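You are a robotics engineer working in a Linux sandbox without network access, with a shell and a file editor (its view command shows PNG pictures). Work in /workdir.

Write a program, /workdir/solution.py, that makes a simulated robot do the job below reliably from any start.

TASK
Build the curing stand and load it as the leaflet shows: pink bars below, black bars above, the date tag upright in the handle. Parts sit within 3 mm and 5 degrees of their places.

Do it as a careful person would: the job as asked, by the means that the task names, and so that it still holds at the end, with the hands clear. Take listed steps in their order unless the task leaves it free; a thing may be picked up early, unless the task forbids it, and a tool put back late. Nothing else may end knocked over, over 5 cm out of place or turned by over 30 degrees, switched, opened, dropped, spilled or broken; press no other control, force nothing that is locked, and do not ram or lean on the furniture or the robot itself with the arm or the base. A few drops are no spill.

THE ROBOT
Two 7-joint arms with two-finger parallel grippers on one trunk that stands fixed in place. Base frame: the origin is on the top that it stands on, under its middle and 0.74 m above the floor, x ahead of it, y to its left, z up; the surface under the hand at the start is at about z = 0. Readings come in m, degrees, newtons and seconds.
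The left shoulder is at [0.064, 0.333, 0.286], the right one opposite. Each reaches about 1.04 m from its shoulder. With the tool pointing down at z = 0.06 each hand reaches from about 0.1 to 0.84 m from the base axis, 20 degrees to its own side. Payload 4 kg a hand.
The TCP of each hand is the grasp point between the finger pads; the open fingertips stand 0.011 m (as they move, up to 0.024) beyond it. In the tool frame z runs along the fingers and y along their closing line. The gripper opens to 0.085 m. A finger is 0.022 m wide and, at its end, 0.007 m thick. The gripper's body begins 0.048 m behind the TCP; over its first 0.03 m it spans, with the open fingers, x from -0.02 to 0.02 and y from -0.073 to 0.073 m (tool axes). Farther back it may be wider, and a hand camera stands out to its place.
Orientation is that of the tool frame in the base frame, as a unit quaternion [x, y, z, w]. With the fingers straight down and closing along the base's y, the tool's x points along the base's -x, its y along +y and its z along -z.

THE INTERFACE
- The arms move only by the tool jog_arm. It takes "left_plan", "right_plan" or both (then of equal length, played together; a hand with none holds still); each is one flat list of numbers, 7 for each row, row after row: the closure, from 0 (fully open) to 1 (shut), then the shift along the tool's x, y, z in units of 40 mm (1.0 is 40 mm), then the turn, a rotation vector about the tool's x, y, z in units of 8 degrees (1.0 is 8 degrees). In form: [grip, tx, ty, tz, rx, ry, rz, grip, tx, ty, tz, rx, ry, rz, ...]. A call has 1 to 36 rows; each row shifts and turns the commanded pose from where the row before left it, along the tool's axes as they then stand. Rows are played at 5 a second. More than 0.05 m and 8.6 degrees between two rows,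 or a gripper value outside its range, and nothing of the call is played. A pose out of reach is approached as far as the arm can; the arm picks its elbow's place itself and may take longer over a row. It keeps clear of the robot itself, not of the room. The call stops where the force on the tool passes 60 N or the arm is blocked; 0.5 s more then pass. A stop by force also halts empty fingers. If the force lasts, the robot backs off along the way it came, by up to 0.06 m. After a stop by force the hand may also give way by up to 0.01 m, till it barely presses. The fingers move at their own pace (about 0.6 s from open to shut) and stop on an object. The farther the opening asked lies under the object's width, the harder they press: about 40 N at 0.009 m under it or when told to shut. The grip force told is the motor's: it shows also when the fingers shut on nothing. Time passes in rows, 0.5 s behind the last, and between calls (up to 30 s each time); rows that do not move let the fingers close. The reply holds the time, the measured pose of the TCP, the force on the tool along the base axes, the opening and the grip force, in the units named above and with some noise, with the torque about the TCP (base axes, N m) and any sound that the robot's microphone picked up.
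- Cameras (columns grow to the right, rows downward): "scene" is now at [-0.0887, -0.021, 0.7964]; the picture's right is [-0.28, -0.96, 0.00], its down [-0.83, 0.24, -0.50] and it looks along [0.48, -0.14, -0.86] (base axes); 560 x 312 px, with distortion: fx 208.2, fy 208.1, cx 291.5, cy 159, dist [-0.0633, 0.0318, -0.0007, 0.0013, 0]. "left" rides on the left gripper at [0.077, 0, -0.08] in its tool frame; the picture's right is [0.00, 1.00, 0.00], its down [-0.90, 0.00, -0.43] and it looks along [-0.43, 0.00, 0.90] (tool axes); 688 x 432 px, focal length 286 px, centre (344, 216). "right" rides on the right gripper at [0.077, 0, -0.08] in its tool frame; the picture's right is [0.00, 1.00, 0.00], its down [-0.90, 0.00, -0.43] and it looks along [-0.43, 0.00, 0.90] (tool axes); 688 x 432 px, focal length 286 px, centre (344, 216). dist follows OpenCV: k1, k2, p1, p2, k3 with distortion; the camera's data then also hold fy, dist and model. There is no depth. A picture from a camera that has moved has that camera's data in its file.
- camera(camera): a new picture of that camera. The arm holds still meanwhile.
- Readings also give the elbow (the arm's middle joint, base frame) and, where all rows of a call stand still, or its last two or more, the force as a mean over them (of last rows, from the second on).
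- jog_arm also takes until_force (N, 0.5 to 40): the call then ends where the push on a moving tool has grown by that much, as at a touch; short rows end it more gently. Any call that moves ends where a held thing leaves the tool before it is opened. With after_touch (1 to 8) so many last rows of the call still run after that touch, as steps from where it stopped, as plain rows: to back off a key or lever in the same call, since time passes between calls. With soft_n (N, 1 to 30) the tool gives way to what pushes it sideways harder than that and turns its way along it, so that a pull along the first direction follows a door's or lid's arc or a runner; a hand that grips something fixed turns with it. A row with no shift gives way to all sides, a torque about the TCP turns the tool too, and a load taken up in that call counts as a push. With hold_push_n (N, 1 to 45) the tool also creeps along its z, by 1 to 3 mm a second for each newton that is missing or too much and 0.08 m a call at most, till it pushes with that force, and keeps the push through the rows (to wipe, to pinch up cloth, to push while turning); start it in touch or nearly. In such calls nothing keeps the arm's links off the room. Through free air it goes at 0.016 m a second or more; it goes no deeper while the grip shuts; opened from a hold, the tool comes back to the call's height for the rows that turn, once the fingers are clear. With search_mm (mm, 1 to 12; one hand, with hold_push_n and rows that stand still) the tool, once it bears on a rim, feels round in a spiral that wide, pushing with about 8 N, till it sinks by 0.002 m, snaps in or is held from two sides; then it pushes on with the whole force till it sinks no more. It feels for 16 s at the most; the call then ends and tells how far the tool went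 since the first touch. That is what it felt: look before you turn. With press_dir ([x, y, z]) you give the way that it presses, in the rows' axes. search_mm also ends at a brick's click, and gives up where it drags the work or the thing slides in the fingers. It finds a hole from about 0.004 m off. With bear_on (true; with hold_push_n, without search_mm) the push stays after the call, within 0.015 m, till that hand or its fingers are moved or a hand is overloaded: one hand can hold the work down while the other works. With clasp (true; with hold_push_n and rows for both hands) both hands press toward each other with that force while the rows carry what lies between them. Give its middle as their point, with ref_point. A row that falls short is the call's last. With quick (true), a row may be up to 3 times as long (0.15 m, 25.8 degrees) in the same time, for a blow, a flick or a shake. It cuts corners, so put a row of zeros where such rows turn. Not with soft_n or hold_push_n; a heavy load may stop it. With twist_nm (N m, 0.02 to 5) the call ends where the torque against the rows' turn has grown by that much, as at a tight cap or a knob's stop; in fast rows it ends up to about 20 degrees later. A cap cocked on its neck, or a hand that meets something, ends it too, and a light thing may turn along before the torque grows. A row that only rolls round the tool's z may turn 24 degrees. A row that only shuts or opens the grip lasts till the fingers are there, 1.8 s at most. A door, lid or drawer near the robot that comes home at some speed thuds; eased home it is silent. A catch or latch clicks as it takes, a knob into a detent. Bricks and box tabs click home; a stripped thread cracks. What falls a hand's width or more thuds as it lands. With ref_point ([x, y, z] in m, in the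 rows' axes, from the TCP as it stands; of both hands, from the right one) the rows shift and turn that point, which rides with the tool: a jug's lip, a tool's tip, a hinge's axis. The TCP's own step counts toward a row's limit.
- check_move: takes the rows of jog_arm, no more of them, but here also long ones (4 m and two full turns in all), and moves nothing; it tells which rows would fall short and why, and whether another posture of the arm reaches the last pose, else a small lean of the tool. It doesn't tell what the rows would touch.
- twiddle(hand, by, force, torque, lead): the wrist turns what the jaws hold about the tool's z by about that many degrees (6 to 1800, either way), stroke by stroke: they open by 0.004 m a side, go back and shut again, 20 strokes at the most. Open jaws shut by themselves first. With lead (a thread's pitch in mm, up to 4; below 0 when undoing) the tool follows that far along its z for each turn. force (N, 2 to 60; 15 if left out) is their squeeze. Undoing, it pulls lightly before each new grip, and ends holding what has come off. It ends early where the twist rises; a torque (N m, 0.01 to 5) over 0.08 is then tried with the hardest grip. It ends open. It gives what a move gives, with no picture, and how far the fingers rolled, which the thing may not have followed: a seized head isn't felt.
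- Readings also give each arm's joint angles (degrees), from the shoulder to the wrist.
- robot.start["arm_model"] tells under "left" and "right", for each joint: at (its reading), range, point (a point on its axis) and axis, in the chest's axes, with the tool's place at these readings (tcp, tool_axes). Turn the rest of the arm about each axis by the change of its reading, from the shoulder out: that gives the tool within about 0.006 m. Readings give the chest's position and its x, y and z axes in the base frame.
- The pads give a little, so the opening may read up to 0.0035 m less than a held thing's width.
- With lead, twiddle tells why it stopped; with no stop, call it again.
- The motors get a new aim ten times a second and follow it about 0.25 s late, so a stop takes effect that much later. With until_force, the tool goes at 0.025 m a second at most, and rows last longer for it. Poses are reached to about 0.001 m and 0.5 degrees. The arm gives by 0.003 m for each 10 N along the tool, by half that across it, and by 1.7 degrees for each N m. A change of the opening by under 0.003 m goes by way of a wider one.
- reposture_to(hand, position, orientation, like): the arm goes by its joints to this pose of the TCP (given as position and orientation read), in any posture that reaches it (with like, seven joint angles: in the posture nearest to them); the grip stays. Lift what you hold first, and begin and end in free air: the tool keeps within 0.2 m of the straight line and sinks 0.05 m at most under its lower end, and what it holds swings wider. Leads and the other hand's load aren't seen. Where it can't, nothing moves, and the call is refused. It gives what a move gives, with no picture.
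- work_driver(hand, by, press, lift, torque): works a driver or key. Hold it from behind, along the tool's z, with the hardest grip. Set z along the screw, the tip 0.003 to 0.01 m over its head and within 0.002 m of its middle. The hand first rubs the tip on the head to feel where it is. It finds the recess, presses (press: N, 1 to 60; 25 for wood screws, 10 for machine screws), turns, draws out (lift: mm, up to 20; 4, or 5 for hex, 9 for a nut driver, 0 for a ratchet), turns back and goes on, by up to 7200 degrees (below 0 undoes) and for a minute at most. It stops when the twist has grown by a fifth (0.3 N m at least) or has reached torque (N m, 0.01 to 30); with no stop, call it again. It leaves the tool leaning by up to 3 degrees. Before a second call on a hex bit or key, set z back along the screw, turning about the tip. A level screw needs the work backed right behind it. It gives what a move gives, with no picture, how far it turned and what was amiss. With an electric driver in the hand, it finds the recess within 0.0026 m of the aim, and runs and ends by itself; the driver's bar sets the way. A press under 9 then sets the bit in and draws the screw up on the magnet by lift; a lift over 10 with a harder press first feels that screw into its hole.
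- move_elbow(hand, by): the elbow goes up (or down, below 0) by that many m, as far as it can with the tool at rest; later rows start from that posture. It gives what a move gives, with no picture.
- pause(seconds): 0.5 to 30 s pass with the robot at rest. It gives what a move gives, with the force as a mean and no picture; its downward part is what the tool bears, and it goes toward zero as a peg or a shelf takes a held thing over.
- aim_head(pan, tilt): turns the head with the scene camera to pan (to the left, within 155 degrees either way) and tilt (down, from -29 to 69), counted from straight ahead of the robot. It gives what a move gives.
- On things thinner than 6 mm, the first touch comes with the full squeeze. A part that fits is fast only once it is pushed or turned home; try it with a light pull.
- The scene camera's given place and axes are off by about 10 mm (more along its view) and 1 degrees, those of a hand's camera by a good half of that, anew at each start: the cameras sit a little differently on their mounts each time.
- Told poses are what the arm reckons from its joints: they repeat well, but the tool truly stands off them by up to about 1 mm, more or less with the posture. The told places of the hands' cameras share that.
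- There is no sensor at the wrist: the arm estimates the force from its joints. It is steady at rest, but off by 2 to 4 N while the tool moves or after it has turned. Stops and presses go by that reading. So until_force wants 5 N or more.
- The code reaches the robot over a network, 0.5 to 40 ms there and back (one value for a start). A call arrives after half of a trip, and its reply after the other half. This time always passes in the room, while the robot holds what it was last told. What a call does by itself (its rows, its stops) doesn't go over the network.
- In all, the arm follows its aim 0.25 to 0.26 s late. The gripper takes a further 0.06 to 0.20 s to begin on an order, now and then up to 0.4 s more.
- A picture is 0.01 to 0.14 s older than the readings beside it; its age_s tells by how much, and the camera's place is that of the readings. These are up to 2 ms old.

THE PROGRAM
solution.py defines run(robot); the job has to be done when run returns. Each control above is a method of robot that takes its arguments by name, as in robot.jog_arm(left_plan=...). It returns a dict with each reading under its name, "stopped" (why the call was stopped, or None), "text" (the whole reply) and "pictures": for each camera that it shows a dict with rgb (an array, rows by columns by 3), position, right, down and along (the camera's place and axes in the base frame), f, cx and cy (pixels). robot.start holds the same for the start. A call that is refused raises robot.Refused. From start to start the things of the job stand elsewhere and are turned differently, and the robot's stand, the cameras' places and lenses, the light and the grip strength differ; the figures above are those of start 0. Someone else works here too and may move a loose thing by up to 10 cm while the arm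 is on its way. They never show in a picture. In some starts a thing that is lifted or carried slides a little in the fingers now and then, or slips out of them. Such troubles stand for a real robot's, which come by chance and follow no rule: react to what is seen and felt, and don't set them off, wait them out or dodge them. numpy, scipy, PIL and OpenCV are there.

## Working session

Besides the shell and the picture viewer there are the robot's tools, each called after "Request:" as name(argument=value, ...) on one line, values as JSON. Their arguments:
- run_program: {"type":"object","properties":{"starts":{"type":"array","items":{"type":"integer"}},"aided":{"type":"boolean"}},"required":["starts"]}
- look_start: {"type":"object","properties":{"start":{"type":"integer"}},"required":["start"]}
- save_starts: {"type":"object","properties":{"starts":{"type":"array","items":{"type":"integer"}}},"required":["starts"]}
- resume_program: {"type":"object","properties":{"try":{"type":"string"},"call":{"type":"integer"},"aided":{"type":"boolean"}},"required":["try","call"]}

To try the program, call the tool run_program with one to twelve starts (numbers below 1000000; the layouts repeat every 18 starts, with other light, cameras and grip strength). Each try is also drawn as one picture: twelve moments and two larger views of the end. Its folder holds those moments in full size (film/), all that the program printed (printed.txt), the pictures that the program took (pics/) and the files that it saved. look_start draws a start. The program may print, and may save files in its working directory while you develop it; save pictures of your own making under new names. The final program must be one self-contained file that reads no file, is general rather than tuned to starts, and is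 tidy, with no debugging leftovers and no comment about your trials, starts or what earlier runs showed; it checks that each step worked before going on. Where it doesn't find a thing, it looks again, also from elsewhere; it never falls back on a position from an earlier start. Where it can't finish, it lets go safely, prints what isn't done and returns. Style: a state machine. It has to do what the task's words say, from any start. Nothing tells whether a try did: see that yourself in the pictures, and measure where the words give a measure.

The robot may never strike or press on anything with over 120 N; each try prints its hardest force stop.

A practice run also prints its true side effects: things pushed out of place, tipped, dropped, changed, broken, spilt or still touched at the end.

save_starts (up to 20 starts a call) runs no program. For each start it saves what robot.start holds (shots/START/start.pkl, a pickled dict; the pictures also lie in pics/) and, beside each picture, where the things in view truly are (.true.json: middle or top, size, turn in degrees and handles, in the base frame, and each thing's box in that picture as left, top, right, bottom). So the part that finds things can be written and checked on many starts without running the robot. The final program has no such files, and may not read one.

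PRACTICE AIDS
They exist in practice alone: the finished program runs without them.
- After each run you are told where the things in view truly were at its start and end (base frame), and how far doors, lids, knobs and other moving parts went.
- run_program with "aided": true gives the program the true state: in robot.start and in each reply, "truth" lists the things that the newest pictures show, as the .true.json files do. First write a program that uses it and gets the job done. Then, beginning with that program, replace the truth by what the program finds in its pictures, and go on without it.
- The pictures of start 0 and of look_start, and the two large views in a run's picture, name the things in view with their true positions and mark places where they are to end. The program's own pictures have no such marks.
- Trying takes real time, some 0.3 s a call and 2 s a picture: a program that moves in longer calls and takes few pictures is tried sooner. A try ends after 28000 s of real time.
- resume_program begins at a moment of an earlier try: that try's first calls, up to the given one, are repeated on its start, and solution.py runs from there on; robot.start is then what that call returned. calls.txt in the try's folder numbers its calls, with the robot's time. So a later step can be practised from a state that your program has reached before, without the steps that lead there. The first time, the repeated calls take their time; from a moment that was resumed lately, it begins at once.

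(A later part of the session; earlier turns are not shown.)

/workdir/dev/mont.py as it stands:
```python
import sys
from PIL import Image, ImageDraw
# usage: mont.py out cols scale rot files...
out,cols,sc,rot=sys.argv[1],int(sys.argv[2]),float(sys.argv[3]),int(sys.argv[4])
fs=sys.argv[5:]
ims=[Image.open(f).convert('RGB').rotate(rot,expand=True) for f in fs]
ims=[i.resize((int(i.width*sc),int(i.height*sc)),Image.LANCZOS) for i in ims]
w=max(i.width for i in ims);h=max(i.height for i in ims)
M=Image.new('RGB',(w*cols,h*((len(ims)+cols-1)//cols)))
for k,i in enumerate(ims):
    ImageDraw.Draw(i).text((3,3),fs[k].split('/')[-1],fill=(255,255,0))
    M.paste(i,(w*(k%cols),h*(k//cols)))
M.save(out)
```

```bash
cd /workdir; cut -c1-220 runs/004_start7/printed.txt; ls runs/004_start7 runs/004_start7/pics | grep -v json | tr '\n' ' '; P=runs/004_start7/pics; F=($(ls $P/*.png | tail -n +4)); python3 dev/mont.py pics/m.png 3 0.9 0 ${F[@]:0:9};  python3 dev/mont.py pics/m2.png 3 0.9 0 ${F[@]:9:9}
```

```text
move left [0.4  0.45 0.3 ] err [-0.2  0.2 -0.1] 0.2 F [-0.2, -0.2, -0.7] w 0.0853 J [-73.8, 22.5, -74.5, 97.5, 22.1, 77.0, 175.3] t 2.7
move right [ 0.42 -0.2   0.3 ] err [-0.4  0.   0.3] 0.34 F [0.5, 1.0, 0.3] w 0.0853 J [74.5, 21.1, 75.5, 97.1, -20.7, 78.0, -175.4] t 4.3
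move right [0.3896 0.02   0.2237] err [0.3 1.8 0.3] 0.28 F [-2.4, -1.9, -0.8] w 0.0853 J [88.9, 61.7, 101.1, 87.7, -61.4, 100.7, -175.7] t 6.0
move right [0.4756 0.02   0.178 ] err [-37.2  -2.3  19.9] 10.76 F [-2.1, 1.1, -0.1] w 0.0853 J [69.8, 68.9, 97.2, 70.6, -71.2, 117.5, -175.3] t 7.1
move right [0.4437 0.0217 0.2111] err [0.  0.1 0. ] 0.13 F [0.5, -0.7, 0.1] w 0.0853 J [70.3, 60.2, 77.9, 60.9, -49.8, 107.2, -144.7] t 8.8
move right [0.442  0.0533 0.208 ] err [-0.1  0.6 -0.1] 0.16 F [2.0, -3.2, 3.4] w 0.0853 J [75.2, 63.9, 73.4, 49.8, -36.7, 106.2, -113.6] t 10.6
move right [ 0.442  -0.0238  0.2056] err [-0.7 -0.  -0. ] 0.4 F [1.7, -1.8, 5.8] w 0.0853 J [78.6, 46.0, 74.8, 88.7, -45.1, 79.8, -90.0] t 12.1
move right [ 0.473  -0.011   0.2056] err [ 0.9 -0.4  0.4] 0.31 F [0.2, -1.4, 4.5] w 0.0853 J [69.8, 44.3, 62.1, 80.3, -39.0, 78.6, -52.2] t 13.8
move right [0.4944 0.02   0.2237] err [ 0.2 -0.6  0.1] 0.54 F [0.7, 0.6, 3.8] w 0.0853 J [63.1, 43.4, 50.5, 70.0, -32.9, 80.7, -15.5] t 15.5
move right [0.2708 0.046  0.1856] err [-0.6  1.2 -0.8] 0.34 F [1.4, -1.3, 6.3] w 0.0853 J [97.7, 31.4, 55.0, 101.6, -28.5, 62.1, -32.8] t 17.3
move right [0.24   0.0798 0.155 ] err [ 0.6  0.2 -0.9] 0.51 F [1.8, 0.4, 3.9] w 0.0853 J [101.9, 59.2, 68.1, 75.6, -33.9, 94.7, -127.4] t 20.2
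move right [ 0.24   -0.0114  0.1452] err [-0.1 -0.1 -0.1] 0.42 F [2.8, 0.3, 3.5] w 0.0853 J [97.9, 21.0, 62.1, 133.1, -60.7, 39.9, -79.8] t 22.0
move right [ 0.25 -0.15  0.3 ] err [-0.1  0.9  0.9] 0.16 F [2.4, 1.6, 1.5] w 0.0853 J [128.9, 29.9, 122.4, 114.2, -25.0, 83.5, -134.8] t 24.1
move right [ 0.2568 -0.22    0.197 ] err [-2.  17.3 25.5] 14.03 F [-2.7, 1.1, 0.4] w 0.0853 J [135.9, 51.2, 146.8, 145.1, -41.3, 59.9, -137.5] t 26.0
move right [ 0.2407 -0.227   0.1404] err [-0.7 -1.1 -0. ] 0.56 F [0.1, 0.4, 0.7] w 0.0853 J [103.1, 32.1, 104.6, 142.6, -39.0, 53.7, -150.4] t 27.7
move right [ 0.3 -0.1  0.3] err [-0.8  0.6  1.1] 0.46 F [0.8, -0.4, 0.9] w 0.0853 J [115.4, 25.2, 100.5, 105.1, -25.2, 80.3, -144.4] t 29.5
move right [0.35 0.   0.3 ] err [ 0.1 -0.5 -0.4] 0.35 F [0.5, 0.6, 4.7] w 0.0853 J [140.0, -16.6, 114.1, 122.7, -50.5, 40.8, -75.6] t 31.8
move left [0.35 0.25 0.25] err [-0.7  0.6  0.2] 0.16 F [0.8, 0.6, -0.2] w 0.0853 J [-51.5, 18.4, -82.4, 113.2, 20.1, 65.8, 140.8] t 33.4
move left [0.35 0.25 0.25] err [ 0.6 -0.1  0.3] 0.3 F [-0.2, 2.1, -0.6] w 0.0853 J [-31.7, 67.2, -124.2, 113.4, 53.7, 108.5, 175.3] t 36.4
move left [0.35 0.25 0.25] err [ 0.6 -0.2  0. ] 0.34 F [0.0, 1.8, -0.2] w 0.0251 J [-31.5, 67.0, -123.9, 113.3, 53.7, 108.6, 175.3] t 37.6
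{'stopped': None, 'text': 'left hand would fall short: row 1 (row 1: joint 6, 7 at its end (1 is at the shoulder); short by 0.326 m and 0.0 degrees; no clear posture reaches the last pose from here; it does with the tool
{'stopped': None, 'text': 'every row is in reach', 'every row is in reach': '', 'pictures': {}}
move left [0.35 0.45 0.3 ] err [-1.4  0.   0.2] 0.43 F [-0.1, -0.3, -0.3] w 0.0848 J [-77.3, 52.8, -116.7, 104.7, 46.4, 100.8, 138.6] t 40.6
move right [ 0.3  -0.25  0.3 ] err [ 0.8 -0.1  0.2] 0.44 F [2.4, -2.0, 4.2] w 0.0853 J [123.4, 18.2, 128.0, 115.3, -15.0, 76.6, -80.1] t 42.5
move right [ 0.25 -0.2   0.35] err [-0.2  0.4 -1. ] 0.66 F [4.3, -1.3, 4.8] w 0.0853 J [136.9, -18.3, 123.3, 102.7, -15.5, 99.3, -44.7] t 45.0
runs/004_start7: calls.txt film film.png log.pkl pics printed.txt solution.py  runs/004_start7/pics: 000_left.png 000_right.png 000_scene.png 005_right.png 007_right.png 009_right.png 011_right.png 014_right.png 016_right.png 018_right.png 021_right.png 023_right.png 025_right.png 029_right.png 031_right.png 036_right.png 039_right.png 041_right.png 042_left.png 049_right.png 
```

View /workdir/pics/m.png

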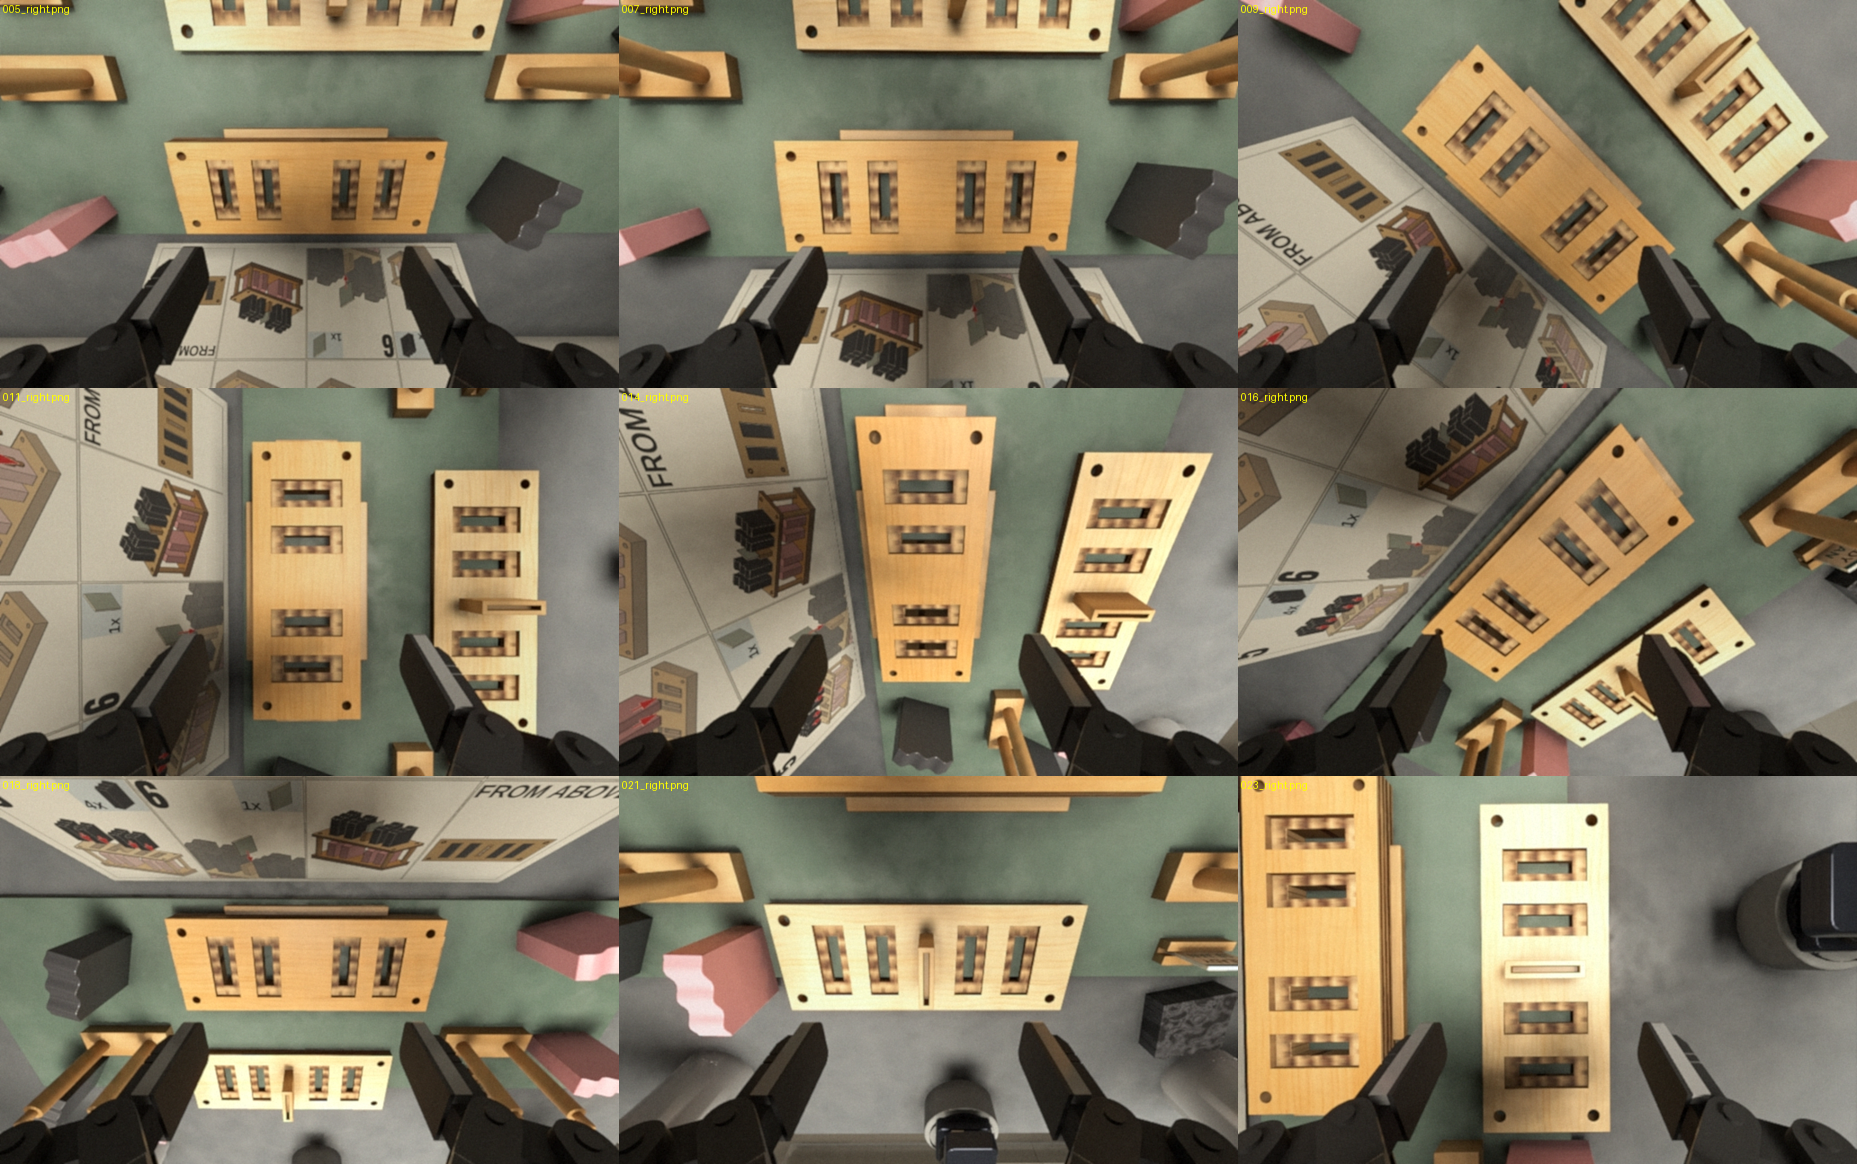

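View /workdir/pics/m2.png

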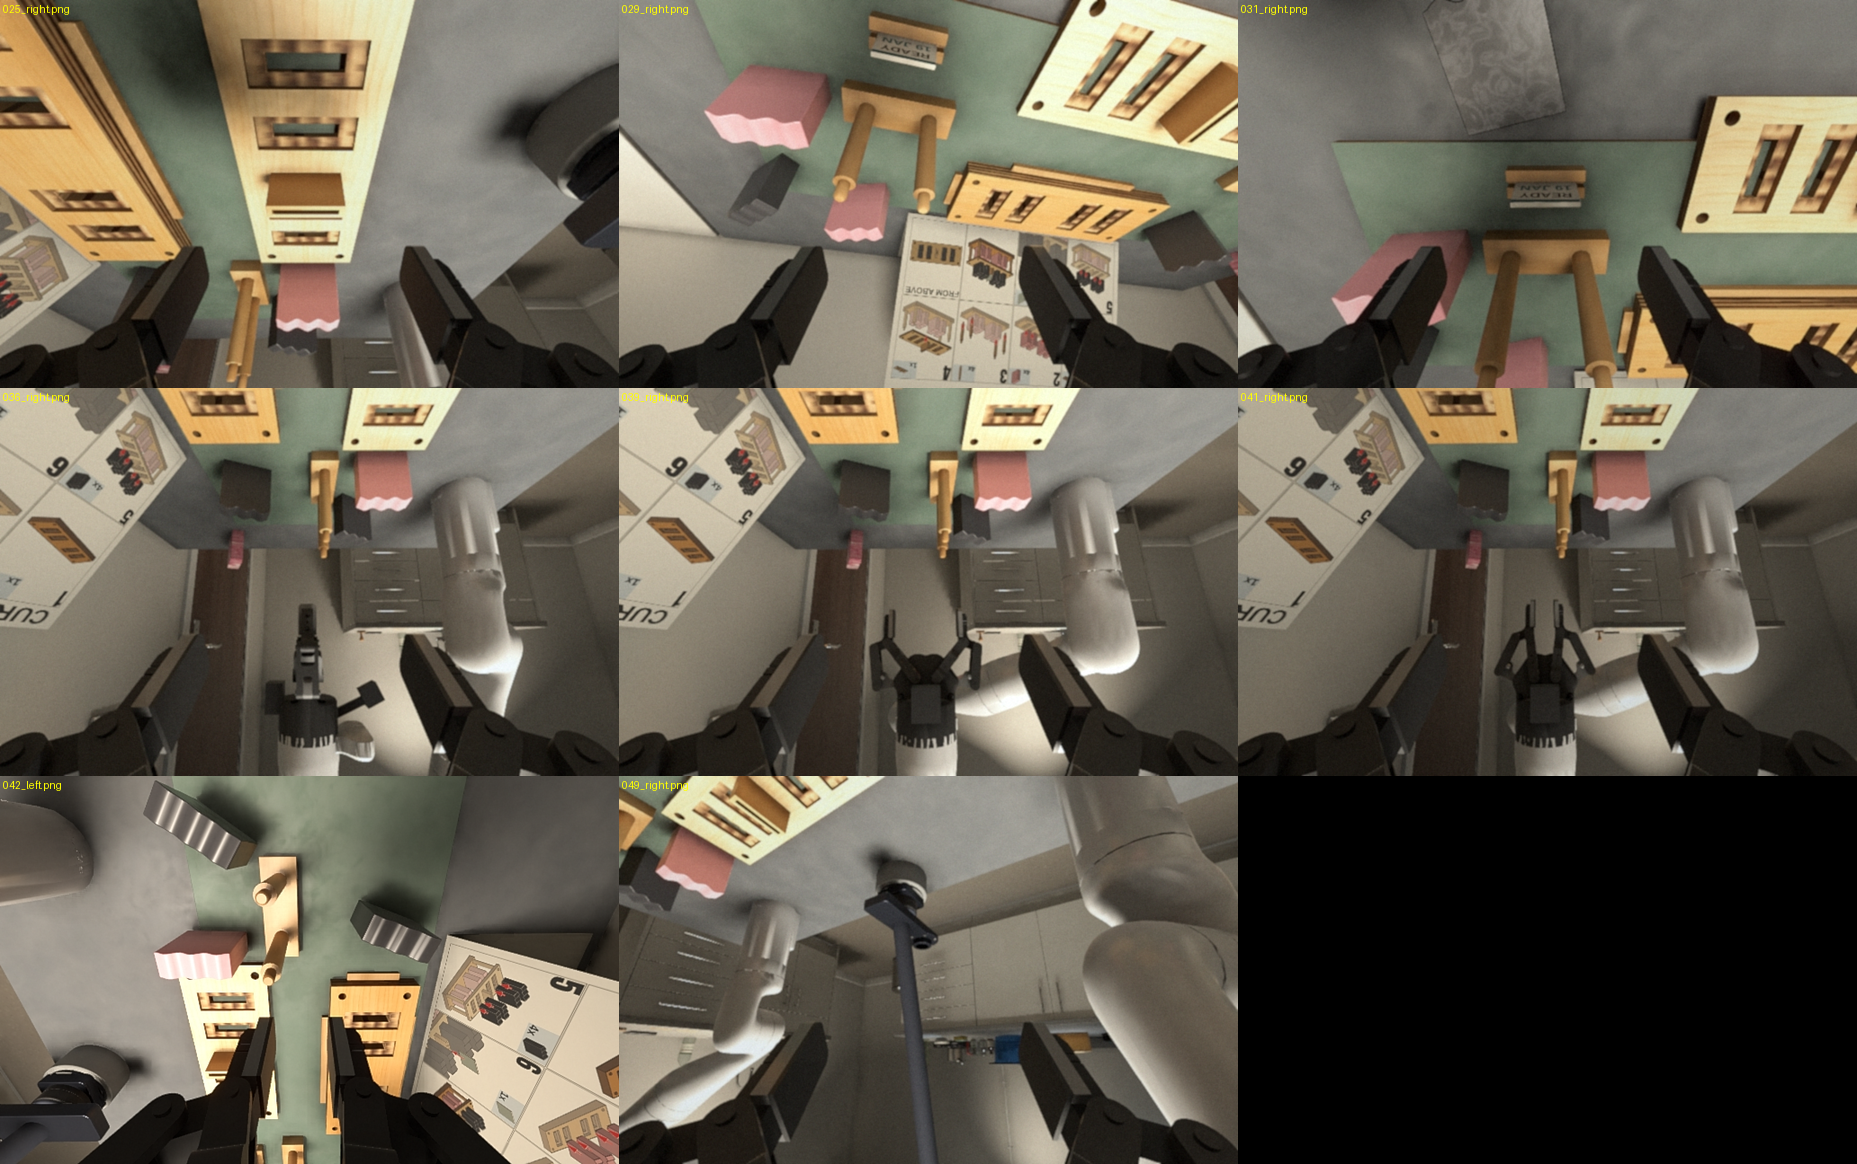

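```bash
cd /workdir; python3 -c "
import pickle,numpy as np
from scipy.spatial.transform import Rotation as Rot
np.set_printoptions(precision=4,suppress=True,linewidth=200)
for s in range(18):
    st=pickle.load(open(f'shots/{s}/start.pkl','rb'))
    for h in ('left','right'):
        p=st['pictures'][h]; R=Rot.from_quat(st[h+'_orientation']).as_matrix(); t=np.array(st[h+'_position'])
        print(s,h,R.T@(p['position']-t),R.T@p['along'],R.T@p['right'],p['f'],p['cx'],p['cy'],p['rgb'].shape,p.get('dist'),st[h+'_joint angles'], st['arm_model'][h]['point'][0])
    p=st['pictures']['scene'];print('     ',p['f'],p['fy'],p['cx'],p['cy'],p['dist'],p['rgb'].shape)
"; grep -h "would fall short" runs/004_start7/printed.txt | cut -c1-700
```

```text
0 left [ 0.0766 -0.0003 -0.0808] [-0.4311 -0.0011  0.9024] [0.0005 1.     0.0014] 285.9 344.0 216.0 (432, 688, 3) None [50.8, 33.6, 17.8, 50.9, -9.8, 96.6, 143.0] [0.06, 0.33, -0.1283]
0 right [ 0.0774  0.0001 -0.0794] [-0.4314 -0.0012  0.9022] [-0.0004  1.      0.0012] 285.9 344.0 216.0 (432, 688, 3) None [-16.2, 29.1, 30.0, 76.1, -14.4, 78.5, -134.1] [0.06, -0.33, -0.1283]
      208.2 208.1 291.5 159.0 [-0.0633  0.0318 -0.0007  0.0013  0.    ] (312, 560, 3)
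1 left [ 0.0768  0.0007 -0.0805] [-0.4309 -0.0002  0.9025] [0.0002 1.     0.0003] 285.9 344.0 216.0 (432, 688, 3) None [-7.6, 13.4, -36.9, 87.2, 8.1, 82.0, 150.2] [0.06, 0.33, -0.1283]
1 right [ 0.0767 -0.0003 -0.0791] [-0.4309 -0.0007  0.9024] [-0.0004  1.      0.0005] 285.9 344.0 216.0 (432, 688, 3) None [-38.0, 28.3, -74.2, 79.9, 27.2, 91.5, 146.7] [0.06, -0.33, -0.1283]
      250.2 250.0 291.5 159.0 [-0.0633  0.0318 -0.0007  0.0013  0.    ] (312, 560, 3)
2 left [ 0.0767  0.0008 -0.0807] [-0.4313  0.0005  0.9022] [-0.0004  1.     -0.0007] 285.9 344.0 216.0 (432, 688, 3) None [-4.2, 19.4, -43.3, 80.4, 13.3, 85.3, 141.4] [0.06, 0.33, -0.1283]
2 right [ 0.0769 -0.0005 -0.0794] [-0.4311  0.0005  0.9023] [ 0.0002  1.     -0.0005] 285.9 344.0 216.0 (432, 688, 3) None [-43.0, 30.0, -79.9, 83.0, 29.5, 90.9, 145.2] [0.06, -0.33, -0.1283]
      199.2 199.0 291.5 159.0 [-0.0633  0.0318 -0.0007  0.0013  0.    ] (312, 560, 3)
3 left [ 0.0778 -0.     -0.0811] [-0.4316 -0.0007  0.9021] [-0.0012  1.      0.0001] 285.9 344.0 216.0 (432, 688, 3) None [-4.9, 18.7, -36.7, 97.8, 12.0, 67.5, 145.0] [0.06, 0.33, -0.1283]
3 right [ 0.0766  0.0001 -0.0795] [-0.4305 -0.0005  0.9026] [-0.0005  1.      0.0003] 285.9 344.0 216.0 (432, 688, 3) None [-27.0, 30.1, -62.1, 85.7, 26.8, 80.2, 143.6] [0.06, -0.33, -0.1283]
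      270.5 270.3 291.5 159.0 [-0.0633  0.0318 -0.0007  0.0013  0.    ] (312, 560, 3)
4 left [ 0.0769  0.0008 -0.0804] [-0.4308  0.      0.9025] [0.0012 1.     0.0005] 285.9 344.0 216.0 (432, 688, 3) None [-2.2, 23.2, -44.7, 84.5, 16.4, 79.0, 136.7] [0.06, 0.33, -0.1283]
4 right [ 0.0768 -0.0003 -0.0796] [-0.4301 -0.0004  0.9028] [0.0017 1.     0.0012] 285.9 344.0 216.0 (432, 688, 3) None [-35.1, 33.2, -75.0, 85.3, 32.1, 85.7, 140.1] [0.06, -0.33, -0.1283]
      236.0 235.8 291.5 159.0 [-0.0633  0.0318 -0.0007  0.0013  0.    ] (312, 560, 3)
5 left [ 0.0773 -0.0007 -0.0809] [-0.4314  0.0011  0.9022] [-0.0008  1.     -0.0016] 285.9 344.0 216.0 (432, 688, 3) None [27.4, 13.4, -15.9, 85.6, 3.6, 81.4, 136.7] [0.06, 0.33, -0.1283]
5 right [ 0.0764  0.0005 -0.0795] [-0.4299  0.001   0.9029] [ 0.0001  1.     -0.0011] 285.9 344.0 216.0 (432, 688, 3) None [-42.5, 40.1, -85.5, 93.6, 40.2, 84.3, 133.7] [0.06, -0.33, -0.1283]
      227.2 226.9 291.5 159.0 [-0.0633  0.0318 -0.0007  0.0013  0.    ] (312, 560, 3)
6 left [ 0.0769 -0.0007 -0.081 ] [-0.4292 -0.001   0.9032] [-0.0012  1.      0.0006] 285.9 344.0 216.0 (432, 688, 3) None [52.4, 34.4, 20.7, 49.7, -11.6, 97.4, 143.3] [0.06, 0.33, -0.1283]
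6 right [ 0.077   0.0004 -0.0794] [-0.4302 -0.0019  0.9027] [-0.001   1.      0.0016] 285.9 344.0 216.0 (432, 688, 3) None [19.8, 19.2, 55.0, 84.7, -15.7, 84.2, -144.8] [0.06, -0.33, -0.1283]
      250.4 250.2 291.5 159.0 [-0.0633  0.0318 -0.0007  0.0013  0.    ] (312, 560, 3)
7 left [ 0.0767  0.0006 -0.0804] [-0.4303 -0.0021  0.9026] [-0.001   1.      0.0018] 285.9 344.0 216.0 (432, 688, 3) None [7.1, 23.2, -30.5, 91.2, 12.4, 69.0, 139.9] [0.06, 0.33, -0.1283]
7 right [ 0.0772 -0.0002 -0.0793] [-0.4303 -0.002   0.9027] [-0.001   1.      0.0018] 285.9 344.0 216.0 (432, 688, 3) None [26.4, 30.1, 55.4, 88.3, -25.3, 75.0, -147.8] [0.06, -0.33, -0.1283]
      203.7 203.5 291.5 159.0 [-0.0633  0.0318 -0.0007  0.0013  0.    ] (312, 560, 3)
8 left [ 0.077   0.0006 -0.0807] [-0.4305 -0.0008  0.9026] [-0.0005  1.      0.0008] 285.9 344.0 216.0 (432, 688, 3) None [14.2, 20.6, -23.1, 78.9, 8.0, 82.1, 142.9] [0.06, 0.33, -0.1283]
8 right [ 0.0767 -0.0004 -0.0795] [-0.4307 -0.0002  0.9026] [0.0002 1.     0.0003] 285.9 344.0 216.0 (432, 688, 3) None [13.0, 31.5, 49.5, 82.9, -24.1, 76.7, -142.2] [0.06, -0.33, -0.1283]
      209.8 209.6 291.5 159.0 [-0.0633  0.0318 -0.0007  0.0013  0.    ] (312, 560, 3)
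9 left [ 0.0768 -0.0004 -0.0807] [-0.4304 -0.0002  0.9026] [0.0013 1.     0.0008] 285.9 344.0 216.0 (432, 688, 3) None [19.8, 35.8, -21.7, 50.4, 12.5, 95.6, 143.6] [0.06, 0.33, -0.1283]
9 right [ 0.077   0.     -0.0793] [-0.4299 -0.0005  0.9029] [0.0005 1.     0.0009] 285.9 344.0 216.0 (432, 688, 3) None [18.8, 20.9, 55.7, 81.3, -17.1, 86.7, -143.8] [0.06, -0.33, -0.1283]
      269.1 268.8 291.5 159.0 [-0.0633  0.0318 -0.0007  0.0013  0.    ] (312, 560, 3)
10 left [ 0.0763  0.0004 -0.0808] [-0.4315 -0.0003  0.9021] [0.0003 1.     0.0005] 285.9 344.0 216.0 (432, 688, 3) None [-5.1, 14.8, -33.3, 96.1, 8.6, 71.6, 150.0] [0.06, 0.33, -0.1283]
10 right [ 0.0774 -0.0001 -0.0795] [-0.4305 -0.0003  0.9026] [0.0003 1.     0.0004] 285.9 344.0 216.0 (432, 688, 3) None [-6.8, 18.9, -43.9, 86.0, 13.1, 80.4, 142.4] [0.06, -0.33, -0.1283]
      227.8 227.6 291.5 159.0 [-0.0633  0.0318 -0.0007  0.0013  0.    ] (312, 560, 3)
11 left [ 0.0767  0.     -0.0806] [-0.4297 -0.      0.9029] [-0.0007  1.     -0.0004] 285.9 344.0 216.0 (432, 688, 3) None [17.4, 9.1, -21.8, 88.5, 3.3, 83.2, 140.4] [0.06, 0.33, -0.1283]
11 right [ 0.0774 -0.0004 -0.0798] [-0.4299  0.0003  0.9028] [-0.0002  1.     -0.0005] 285.9 344.0 216.0 (432, 688, 3) None [-42.9, 35.2, -83.8, 88.2, 35.0, 87.9, 139.0] [0.06, -0.33, -0.1283]
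      198.4 198.2 291.5 159.0 [-0.0633  0.0318 -0.0007  0.0013  0.    ] (312, 560, 3)
12 left [ 0.0769 -0.0004 -0.0805] [-0.4298 -0.0013  0.903 ] [0.0012 1.     0.0021] 285.9 344.0 216.0 (432, 688, 3) None [12.0, 21.3, -26.8, 79.3, 9.6, 81.7, 141.4] [0.06, 0.33, -0.1283]
12 right [ 0.0769  0.0003 -0.0795] [-0.4305  0.0007  0.9026] [0.0021 1.     0.0004] 285.9 344.0 216.0 (432, 688, 3) None [110.7, -36.5, 75.1, 96.9, 35.2, 93.2, 143.0] [0.06, -0.33, -0.1283]
      198.9 198.7 291.5 159.0 [-0.0633  0.0318 -0.0007  0.0013  0.    ] (312, 560, 3)
13 left [ 0.0772 -0.0004 -0.0807] [-0.4302  0.0018  0.9027] [ 0.0016  1.     -0.0012] 285.9 344.0 216.0 (432, 688, 3) None [-4.9, 31.5, -40.5, 80.3, 20.5, 75.6, 143.6] [0.06, 0.33, -0.1283]
13 right [ 0.0768  0.0006 -0.0796] [-0.4297  0.001   0.903 ] [ 0.0012  1.     -0.0006] 285.9 344.0 216.0 (432, 688, 3) None [-33.8, 32.7, -71.4, 87.9, 31.3, 81.7, 140.7] [0.06, -0.33, -0.1283]
      272.5 272.3 291.5 159.0 [-0.0633  0.0318 -0.0007  0.0013  0.    ] (312, 560, 3)
14 left [ 0.0764 -0.     -0.0806] [-0.4301  0.      0.9028] [-0.0002  1.     -0.0001] 285.9 344.0 216.0 (432, 688, 3) None [4.2, 18.9, -30.6, 87.5, 9.8, 76.3, 144.1] [0.06, 0.33, -0.1283]
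14 right [ 0.0775 -0.0001 -0.0795] [-0.4299  0.0007  0.903 ] [ 0.0004  1.     -0.0006] 285.9 344.0 216.0 (432, 688, 3) None [43.2, 27.0, 65.6, 94.9, -25.6, 74.7, -153.1] [0.06, -0.33, -0.1283]
      228.0 227.8 291.5 159.0 [-0.0633  0.0318 -0.0007  0.0013  0.    ] (312, 560, 3)
15 left [ 0.0762 -0.0002 -0.0808] [-0.4301 -0.0006  0.9028] [-0.0011  1.      0.    ] 285.9 344.0 216.0 (432, 688, 3) None [-11.1, 25.4, -36.1, 88.9, 15.5, 70.8, 152.5] [0.06, 0.33, -0.1283]
15 right [ 0.0776  0.     -0.0793] [-0.431  -0.0014  0.9024] [-0.0007  1.      0.0012] 285.9 344.0 216.0 (432, 688, 3) None [-12.0, 17.1, -46.3, 88.7, 12.4, 79.5, 144.8] [0.06, -0.33, -0.1283]
      255.4 255.2 291.5 159.0 [-0.0633  0.0318 -0.0007  0.0013  0.    ] (312, 560, 3)
16 left [ 0.0776  0.0005 -0.0807] [-0.4297 -0.0002  0.903 ] [0.0001 1.     0.0003] 285.9 344.0 216.0 (432, 688, 3) None [17.5, 36.4, -24.0, 61.0, 14.2, 85.1, 141.7] [0.06, 0.33, -0.1283]
16 right [ 0.0765 -0.0001 -0.0791] [-0.4301  0.0002  0.9027] [0.0003 1.     0.    ] 285.9 344.0 216.0 (432, 688, 3) None [-44.3, 40.8, -87.0, 94.9, 40.9, 84.3, 133.3] [0.06, -0.33, -0.1283]
      212.8 212.7 291.5 159.0 [-0.0633  0.0318 -0.0007  0.0013  0.    ] (312, 560, 3)
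17 left [ 0.0775 -0.0003 -0.0805] [-0.4307 -0.0016  0.9025] [-0.0003  1.      0.0017] 285.9 344.0 216.0 (432, 688, 3) None [-30.5, 25.1, -58.8, 86.6, 21.7, 80.4, 150.6] [0.06, 0.33, -0.1283]
17 right [ 0.0764  0.0002 -0.0796] [-0.4296 -0.0008  0.903 ] [-0.001   1.      0.0004] 285.9 344.0 216.0 (432, 688, 3) None [-5.5, 19.2, -40.0, 93.8, 13.1, 71.5, 142.9] [0.06, -0.33, -0.1283]
      200.3 200.1 291.5 159.0 [-0.0633  0.0318 -0.0007  0.0013  0.    ] (312, 560, 3)
{'stopped': None, 'text': 'left hand would fall short: row 1 (row 1: joint 6, 7 at its end (1 is at the shoulder); short by 0.326 m and 0.0 degrees; no clear posture reaches the last pose from here; it does with the tool turned by [0.0, -30.0, 0.0] degrees about the base axes)', 'left hand would fall short': 'row 1 (row 1: joint 6, 7 at its end (1 is at the shoulder); short by 0.326 m and 0.0 degrees; no clear posture reaches the last pose from here; it does with the tool turned by [0.0, -30.0, 0.0] degrees about the base axes)', 'truth': [{'name': 'upper deck', 'centre': [0.24, 0.046, 0.035], 'size': [0.3, 0.116, 0.052], 'yaw': -90.0, 'tilt': 0, 'foot_top_z': [0.009, 0.062]}, {'name': 'post
```

```bash
cd /workdir; python3 -c "
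from PIL import Image
P='runs/004_start7/pics/'
M=Image.new('RGB',(1800,1000))
def c(f,box,s,at,rot=0):
    i=Image.open(P+f).crop(box); M.paste(i.resize((i.width*s,i.height*s),Image.BICUBIC).rotate(rot),at)
c('036_right.png',(280,230,440,432),3,(0,0),180)
c('039_right.png',(270,230,420,432),3,(480,0),180)
c('041_right.png',(270,230,420,432),3,(930,0),180)
c('042_left.png',(260,100,330,240),4,(1400,0))
c('029_right.png',(220,170,380,250),4,(0,620),180)
c('023_right.png',(270,160,420,280),3,(650,620))
c('031_right.png',(280,170,400,250),4,(1150,620),180)
M.save('pics/m.png')
"
```

```text
(no output)
```

View /workdir/pics/m.png

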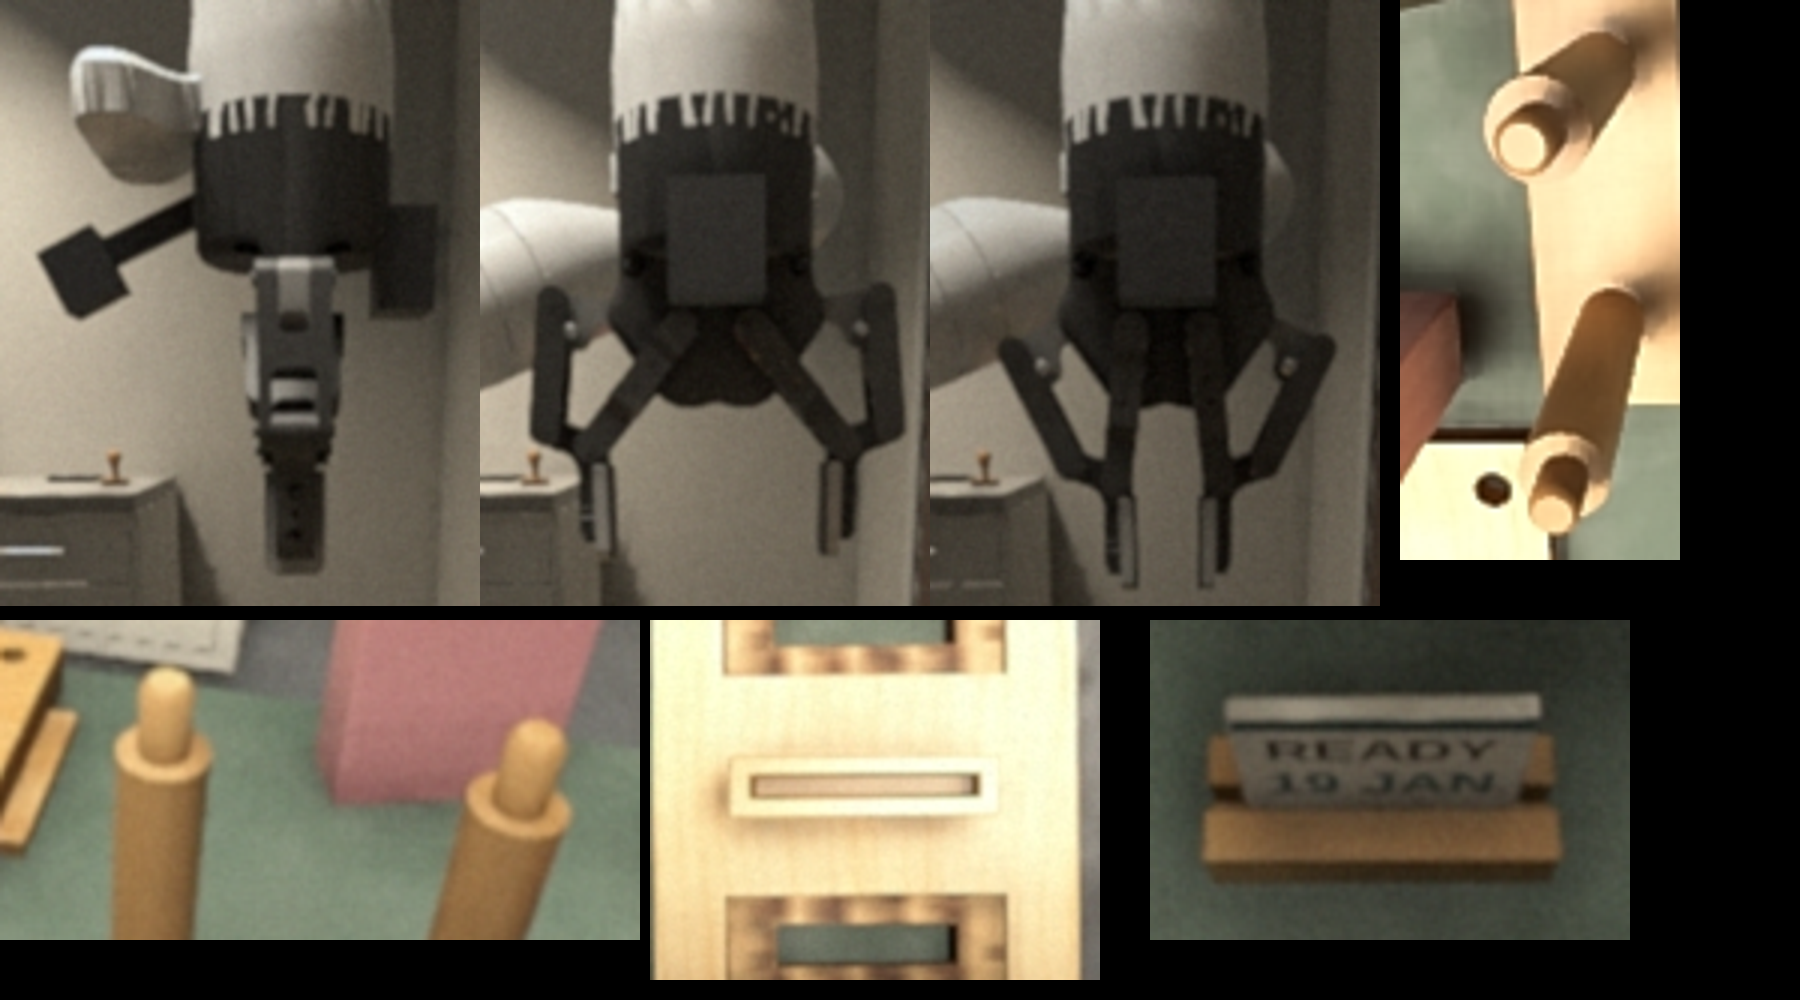

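```bash
cd /workdir; python3 -c "
import pickle,numpy as np
from scipy.spatial.transform import Rotation as Rot
np.set_printoptions(precision=4,suppress=True,linewidth=200)
L=pickle.load(open('runs/004_start7/log.pkl','rb'))
for h,st,p,tr in L:
    R=Rot.from_quat(st[h+'_orientation']).as_matrix(); t=np.array(st[h+'_position'])
    print(h,R.T@(p['position']-t),R.T@p['along'],R.T@p['right'],p['age_s'],p['position'])
"
```

```text
right [ 0.0773 -0.0006 -0.0793] [-0.4293  0.0004  0.9032] [ 0.0002  1.     -0.0003] 0.03 [0.3124 0.0217 0.3031]
right [ 0.077  -0.0006 -0.0794] [-0.4304 -0.0005  0.9026] [0.0002 1.     0.0007] 0.045 [0.3833 0.0164 0.2938]
right [ 0.077  -0.0002 -0.0793] [-0.4289 -0.0014  0.9034] [-0.0004  1.      0.0013] 0.044 [ 0.4059 -0.0165  0.3076]
right [ 0.0768  0.0005 -0.0792] [-0.4288  0.0005  0.9034] [-0.0002  1.     -0.0007] 0.043 [0.4414 0.0181 0.3122]
right [ 0.0776  0.0003 -0.0792] [-0.4301  0.0011  0.9027] [-0.0001  1.     -0.0012] 0.04 [ 0.4408 -0.1016  0.2846]
right [ 0.0773  0.0005 -0.0789] [-0.4303  0.0005  0.9026] [-0.001   1.     -0.0009] 0.039 [ 0.5283 -0.0663  0.2849]
right [ 0.0767  0.0003 -0.0793] [-0.43    0.0014  0.9028] [-0.0013  1.     -0.0021] 0.038 [0.5716 0.0191 0.3028]
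right [ 0.0765  0.0004 -0.0789] [-0.4307  0.0016  0.9025] [-0.0005  1.     -0.0019] 0.037 [0.3462 0.0468 0.2641]
right [ 0.0767  0.0002 -0.0793] [-0.4273  0.0016  0.9041] [ 0.0004  1.     -0.0015] 0.044 [0.2399 0.0443 0.2585]
right [ 0.0773  0.0001 -0.0794] [-0.4283  0.0001  0.9036] [-0.0001  1.     -0.0002] 0.036 [ 0.2405 -0.1115  0.1929]
right [ 0.0774 -0.0001 -0.0795] [-0.4289 -0.0002  0.9033] [0.0009 0.9999 0.0007] 0.045 [ 0.1518 -0.2212  0.2594]
right [ 0.077  -0.0002 -0.0792] [-0.4306 -0.0011  0.9025] [0.0002 1.     0.0012] 0.031 [ 0.1633 -0.2274  0.2199]
right [ 0.0775  0.0002 -0.0796] [-0.4298 -0.0002  0.9029] [-0.001   1.     -0.0002] 0.049 [ 0.3496 -0.1111  0.2917]
right [ 0.0775  0.0003 -0.0796] [-0.4294 -0.0004  0.9031] [-0.0009  1.      0.    ] 0.032 [ 0.3495 -0.111   0.2917]
right [ 0.0772  0.0002 -0.0798] [-0.4278 -0.0001  0.9039] [-0.0014  1.     -0.0005] 0.024 [ 0.3496 -0.111   0.2917]
left [ 0.0772  0.0006 -0.0809] [-0.4308 -0.0004  0.9025] [0.0007 1.     0.0007] 0.025 [0.3515 0.3269 0.331 ]
right [ 0.0772  0.0004 -0.0795] [-0.4296 -0.0002  0.9031] [-0.0022  1.     -0.0008] 0.024 [ 0.3457 -0.2551  0.3518]
```

```bash
cd /workdir; cat > dev/vis0.py <<'EOF'
import numpy as np, cv2, pickle
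from scipy.spatial.transform import Rotation as Rot
from scipy.optimize import least_squares
np.set_printoptions(precision=4,suppress=True,linewidth=200)
def T_of(R,p):
    T=np.eye(4);T[:3,:3]=R;T[:3,3]=p;return T
def T6(x): return T_of(Rot.from_rotvec(x[3:6]).as_matrix(),x[:3])
def ap(T,P): return P@T[:3,:3].T+T[:3,3]
inv=np.linalg.inv
def camT(p): return T_of(Rot.from_matrix(np.c_[p['right'],p['down'],p['along']]).as_matrix(),p['position'])
a=np.radians(25.5)
MOUNT=T_of(np.c_[[0,1,0],[-np.cos(a),0,-np.sin(a)],[-np.sin(a),0,np.cos(a)]],[0.077,0,-0.08])
def proj(p,Pc): return Pc[:,:2]/Pc[:,2:]*p['f']+[p['cx'],p['cy']]
def rect(cx,cy,hx,hy,z,step=0.004,margin=0.002):
    """points, outward normals"""
    P=[];N=[]
    for s in (1,-1):
        for y in np.linspace(-hy+margin,hy-margin,max(2,int(2*hy/step))): P.append([cx+s*hx,cy+y,z]);N.append([s,0,0])
        for x in np.linspace(-hx+margin,hx-margin,max(2,int(2*hx/step))): P.append([cx+x,cy+s*hy,z]);N.append([0,s,0])
    return np.array(P),np.array(N,float)
def circ(cx,cy,r,z,n=20):
    t=np.arange(n)*2*np.pi/n;N=np.c_[np.cos(t),np.sin(t),0*t]
    return N*r+[cx,cy,z],N
def search(img,uv,n,r,pol):
    s=np.arange(-r-1,r+1.01,0.5)
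    t=np.c_[-n[:,1],n[:,0]]
    prof=0
    for k in (-1,0,1):
        q=(uv+k*0.7*t)[:,None,:]+s[None,:,None]*n[:,None,:]
        prof=prof+cv2.remap(img,q[...,0].astype('f4'),q[...,1].astype('f4'),cv2.INTER_LINEAR,borderMode=cv2.BORDER_REPLICATE)/3
    g=(prof[:,2:]-prof[:,:-2]); s=s[1:-1]
    g=g*pol[:,None]
    w=g*np.exp(-0.5*(s/(r*1.0))**2)
    pk=np.zeros_like(g,bool);pk[:,1:-1]=(g[:,1:-1]>=g[:,:-2])&(g[:,1:-1]>g[:,2:])
    w=np.where(pk,w,0)
    i=np.clip(w.argmax(1),1,len(s)-2);k=np.arange(len(uv))
    a,b,c=g[k,i-1],g[k,i],g[k,i+1]
    d=s[i]+0.25*(a-c)/np.minimum(a-2*b+c,-1e-6)
    return d,w[k,i]
def deck(d,z=0):
    L,W,hy,hx,hr,p1,p2,pl,pw=d
    P,N,S=[],[],[]
    p,n=rect(0,0,W,L,z);k=~(((abs(p[:,1])<0.105)&(n[:,0]!=0))|((abs(p[:,0])<0.04)&(n[:,1]!=0)));P.append(p[k]);N.append(n[k]);S.append(-np.ones(k.sum()))
    for sx in(1,-1):
        for sy in(1,-1):
            p,n=circ(sx*hx,sy*hy,hr,z);P.append(p);N.append(n);S.append(np.ones(len(p)))
    for y in(-p2,-p1,p1,p2):
        p,n=RECT0;p=p*[pl,pw,0]/[0.0385,0.015,1]+[0,y,z];P.append(p);N.append(n);S.append(np.ones(len(p)))
    return np.vstack(P),np.vstack(N),np.concatenate(S)
RECT0=rect(0,0,0.0385,0.015,0)
def gray(p): return cv2.GaussianBlur(p['rgb'].astype('f4')[...,0],(0,0),0.7)
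def fingers(uv): return (uv[:,1]>262)&(abs(uv[:,0]-344)>95)
def match(p,img,Tco,P,N,S,r):
    Pc=ap(Tco,P);uv=proj(p,Pc);Tn=np.cross([0,0,1],N)
    t=proj(p,ap(Tco,P+1e-4*Tn))-uv;t/=np.linalg.norm(t,axis=1)[:,None];n=np.c_[t[:,1],-t[:,0]]
    n*=np.sign(((proj(p,ap(Tco,P+1e-4*N))-uv)*n).sum(1))[:,None]
    d,w=search(img,uv,n,r,S)
    ok=(uv[:,0]>4)&(uv[:,0]<684)&(uv[:,1]>4)&(uv[:,1]<428)&~fingers(uv)&(w>4)
    return ok,uv+d[:,None]*n,n
EOF
cat > dev/cal0.py <<'EOF'
import sys; sys.path.insert(0,'dev')
from vis0 import *
L=pickle.load(open('runs/004_start7/log.pkl','rb'))[:7]
D0=np.array([0.15,0.058,0.135,0.043,0.005,0.045,0.095,0.0385,0.015])
Tw=T_of(np.eye(3),[0.442,0.02,0.033])
res=[]
for h,st,p,tr in L:
    img=gray(p);T=inv(camT(p))@Tw;P,N,S=deck(D0)
    for r in (12,8,5,3,2,2):
        ok,q,n=match(p,img,T,P,N,S,r)
        f=lambda x:np.r_[((proj(p,ap(T@T6(x),P))-q)*n).sum(1)[ok],x[:3]*10*r,x[3:]*5*r]
        s=least_squares(f,np.zeros(6),loss='cauchy',f_scale=r/5,x_scale=0.01);T=T@T6(s.x)
    print(ok.sum(),np.median(abs(s.fun)))
    res.append(T)
for it in range(2):
    M=[match(p,gray(p),T,*deck(D0),2) for (h,st,p,tr),T in zip(L,res)]
    def f(x):
        d=np.r_[0.15,D0[1:]+x[:8]];
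        P0,N,S=deck(D0);P=P0.copy()
        # linear parametrisation
        i0=(S<0);P[i0,0]*=d[1]/D0[1]
        k=i0.sum();hc=np.sign(P0[k:k+80,:2]);P[k:k+80,:2]=hc*[d[3],d[2]]+N[k:k+80,:2]*d[4]
        m=len(RECT0[0])
        for j,y in enumerate((-d[6],-d[5],d[5],d[6])): P[k+80+j*m:k+80+(j+1)*m]=RECT0[0]*[d[7],d[8],0]/[0.0385,0.015,1]+[0,y,0]
        return np.concatenate([((proj(L[i][2],ap(res[i]@T6(x[8+6*i:14+6*i]),P))-q)*n).sum(1)[ok] for i,(ok,q,n) in enumerate(M)])
    s=least_squares(f,np.zeros(8+6*len(L)),loss='cauchy',f_scale=0.3,x_scale=0.01)
    print('dims',(D0[1:]+s.x[:8])*1000,np.median(abs(s.fun)))
    res=[res[i]@T6(s.x[8+6*i:14+6*i]) for i in range(len(L))]
P=deck(D0)[0][::7]
for mode in ('cam','tool'):
  for c0 in (0,):
    def base(i):
        h,st,p,tr=L[i]
        if mode=='cam': return camT(p)
        return T_of((camT(p)@inv(MOUNT))[:3,:3],st[h+'_position'])@MOUNT
    def f(x):
        W=Tw@T6(np.r_[x[6:9],0,0,x[9]])
        return np.concatenate([(proj(L[i][2],ap(inv(base(i)@T6(x))@W,P))-proj(L[i][2],ap(res[i],P))).ravel() for i in range(len(L))])
    s=least_squares(f,np.zeros(10),x_scale=0.01)
    print(mode,s.x*1000,np.sqrt(np.mean(s.fun**2)))
    print(s.fun.reshape(len(L),-1,2).mean(1))
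    pickle.dump(s.x,open(f'dev/cal7_{mode}.pkl','wb'))
EOF
time python3 dev/cal0.py
```

```text
346 0.1596197432421038
294 0.16818693488969255
318 0.18771610948354078
352 0.2815829191236696
347 0.20749108816109213
311 0.13330583041058283
343 0.16727224658080594
dims [ 58.2345 134.8957  42.9755   4.7411  44.984   94.8607  38.8851  15.0525] 0.13998123722061998
dims [ 58.2439 134.888   42.9772   4.7407  44.9798  94.8473  38.8924  15.0534] 0.14107900474243668
cam [ 2.1961 -0.9454  4.0307 -8.575   5.5497 -3.8352 -0.9329 -0.284  -2.1478  5.7538] 0.18051244065764732
[[-0.2708  0.0946]
 [ 0.0012 -0.1022]
 [ 0.2551 -0.0301]
 [-0.1215  0.0653]
 [ 0.0405  0.0592]
 [-0.0667  0.1839]
 [ 0.1603 -0.2593]]
tool [ 2.3237 -0.4404  3.103  -8.0203  4.8612 -2.4762 -0.592   0.2494 -0.356   4.2511] 0.15402491308241095
[[-0.1977  0.0726]
 [-0.0633 -0.0482]
 [ 0.1109  0.1139]
 [ 0.1507 -0.0461]
 [ 0.1156  0.0871]
 [-0.1717  0.0328]
 [ 0.0625 -0.2007]]
real	0m1.425s
user	0m2.096s
sys	0m0.113s
```

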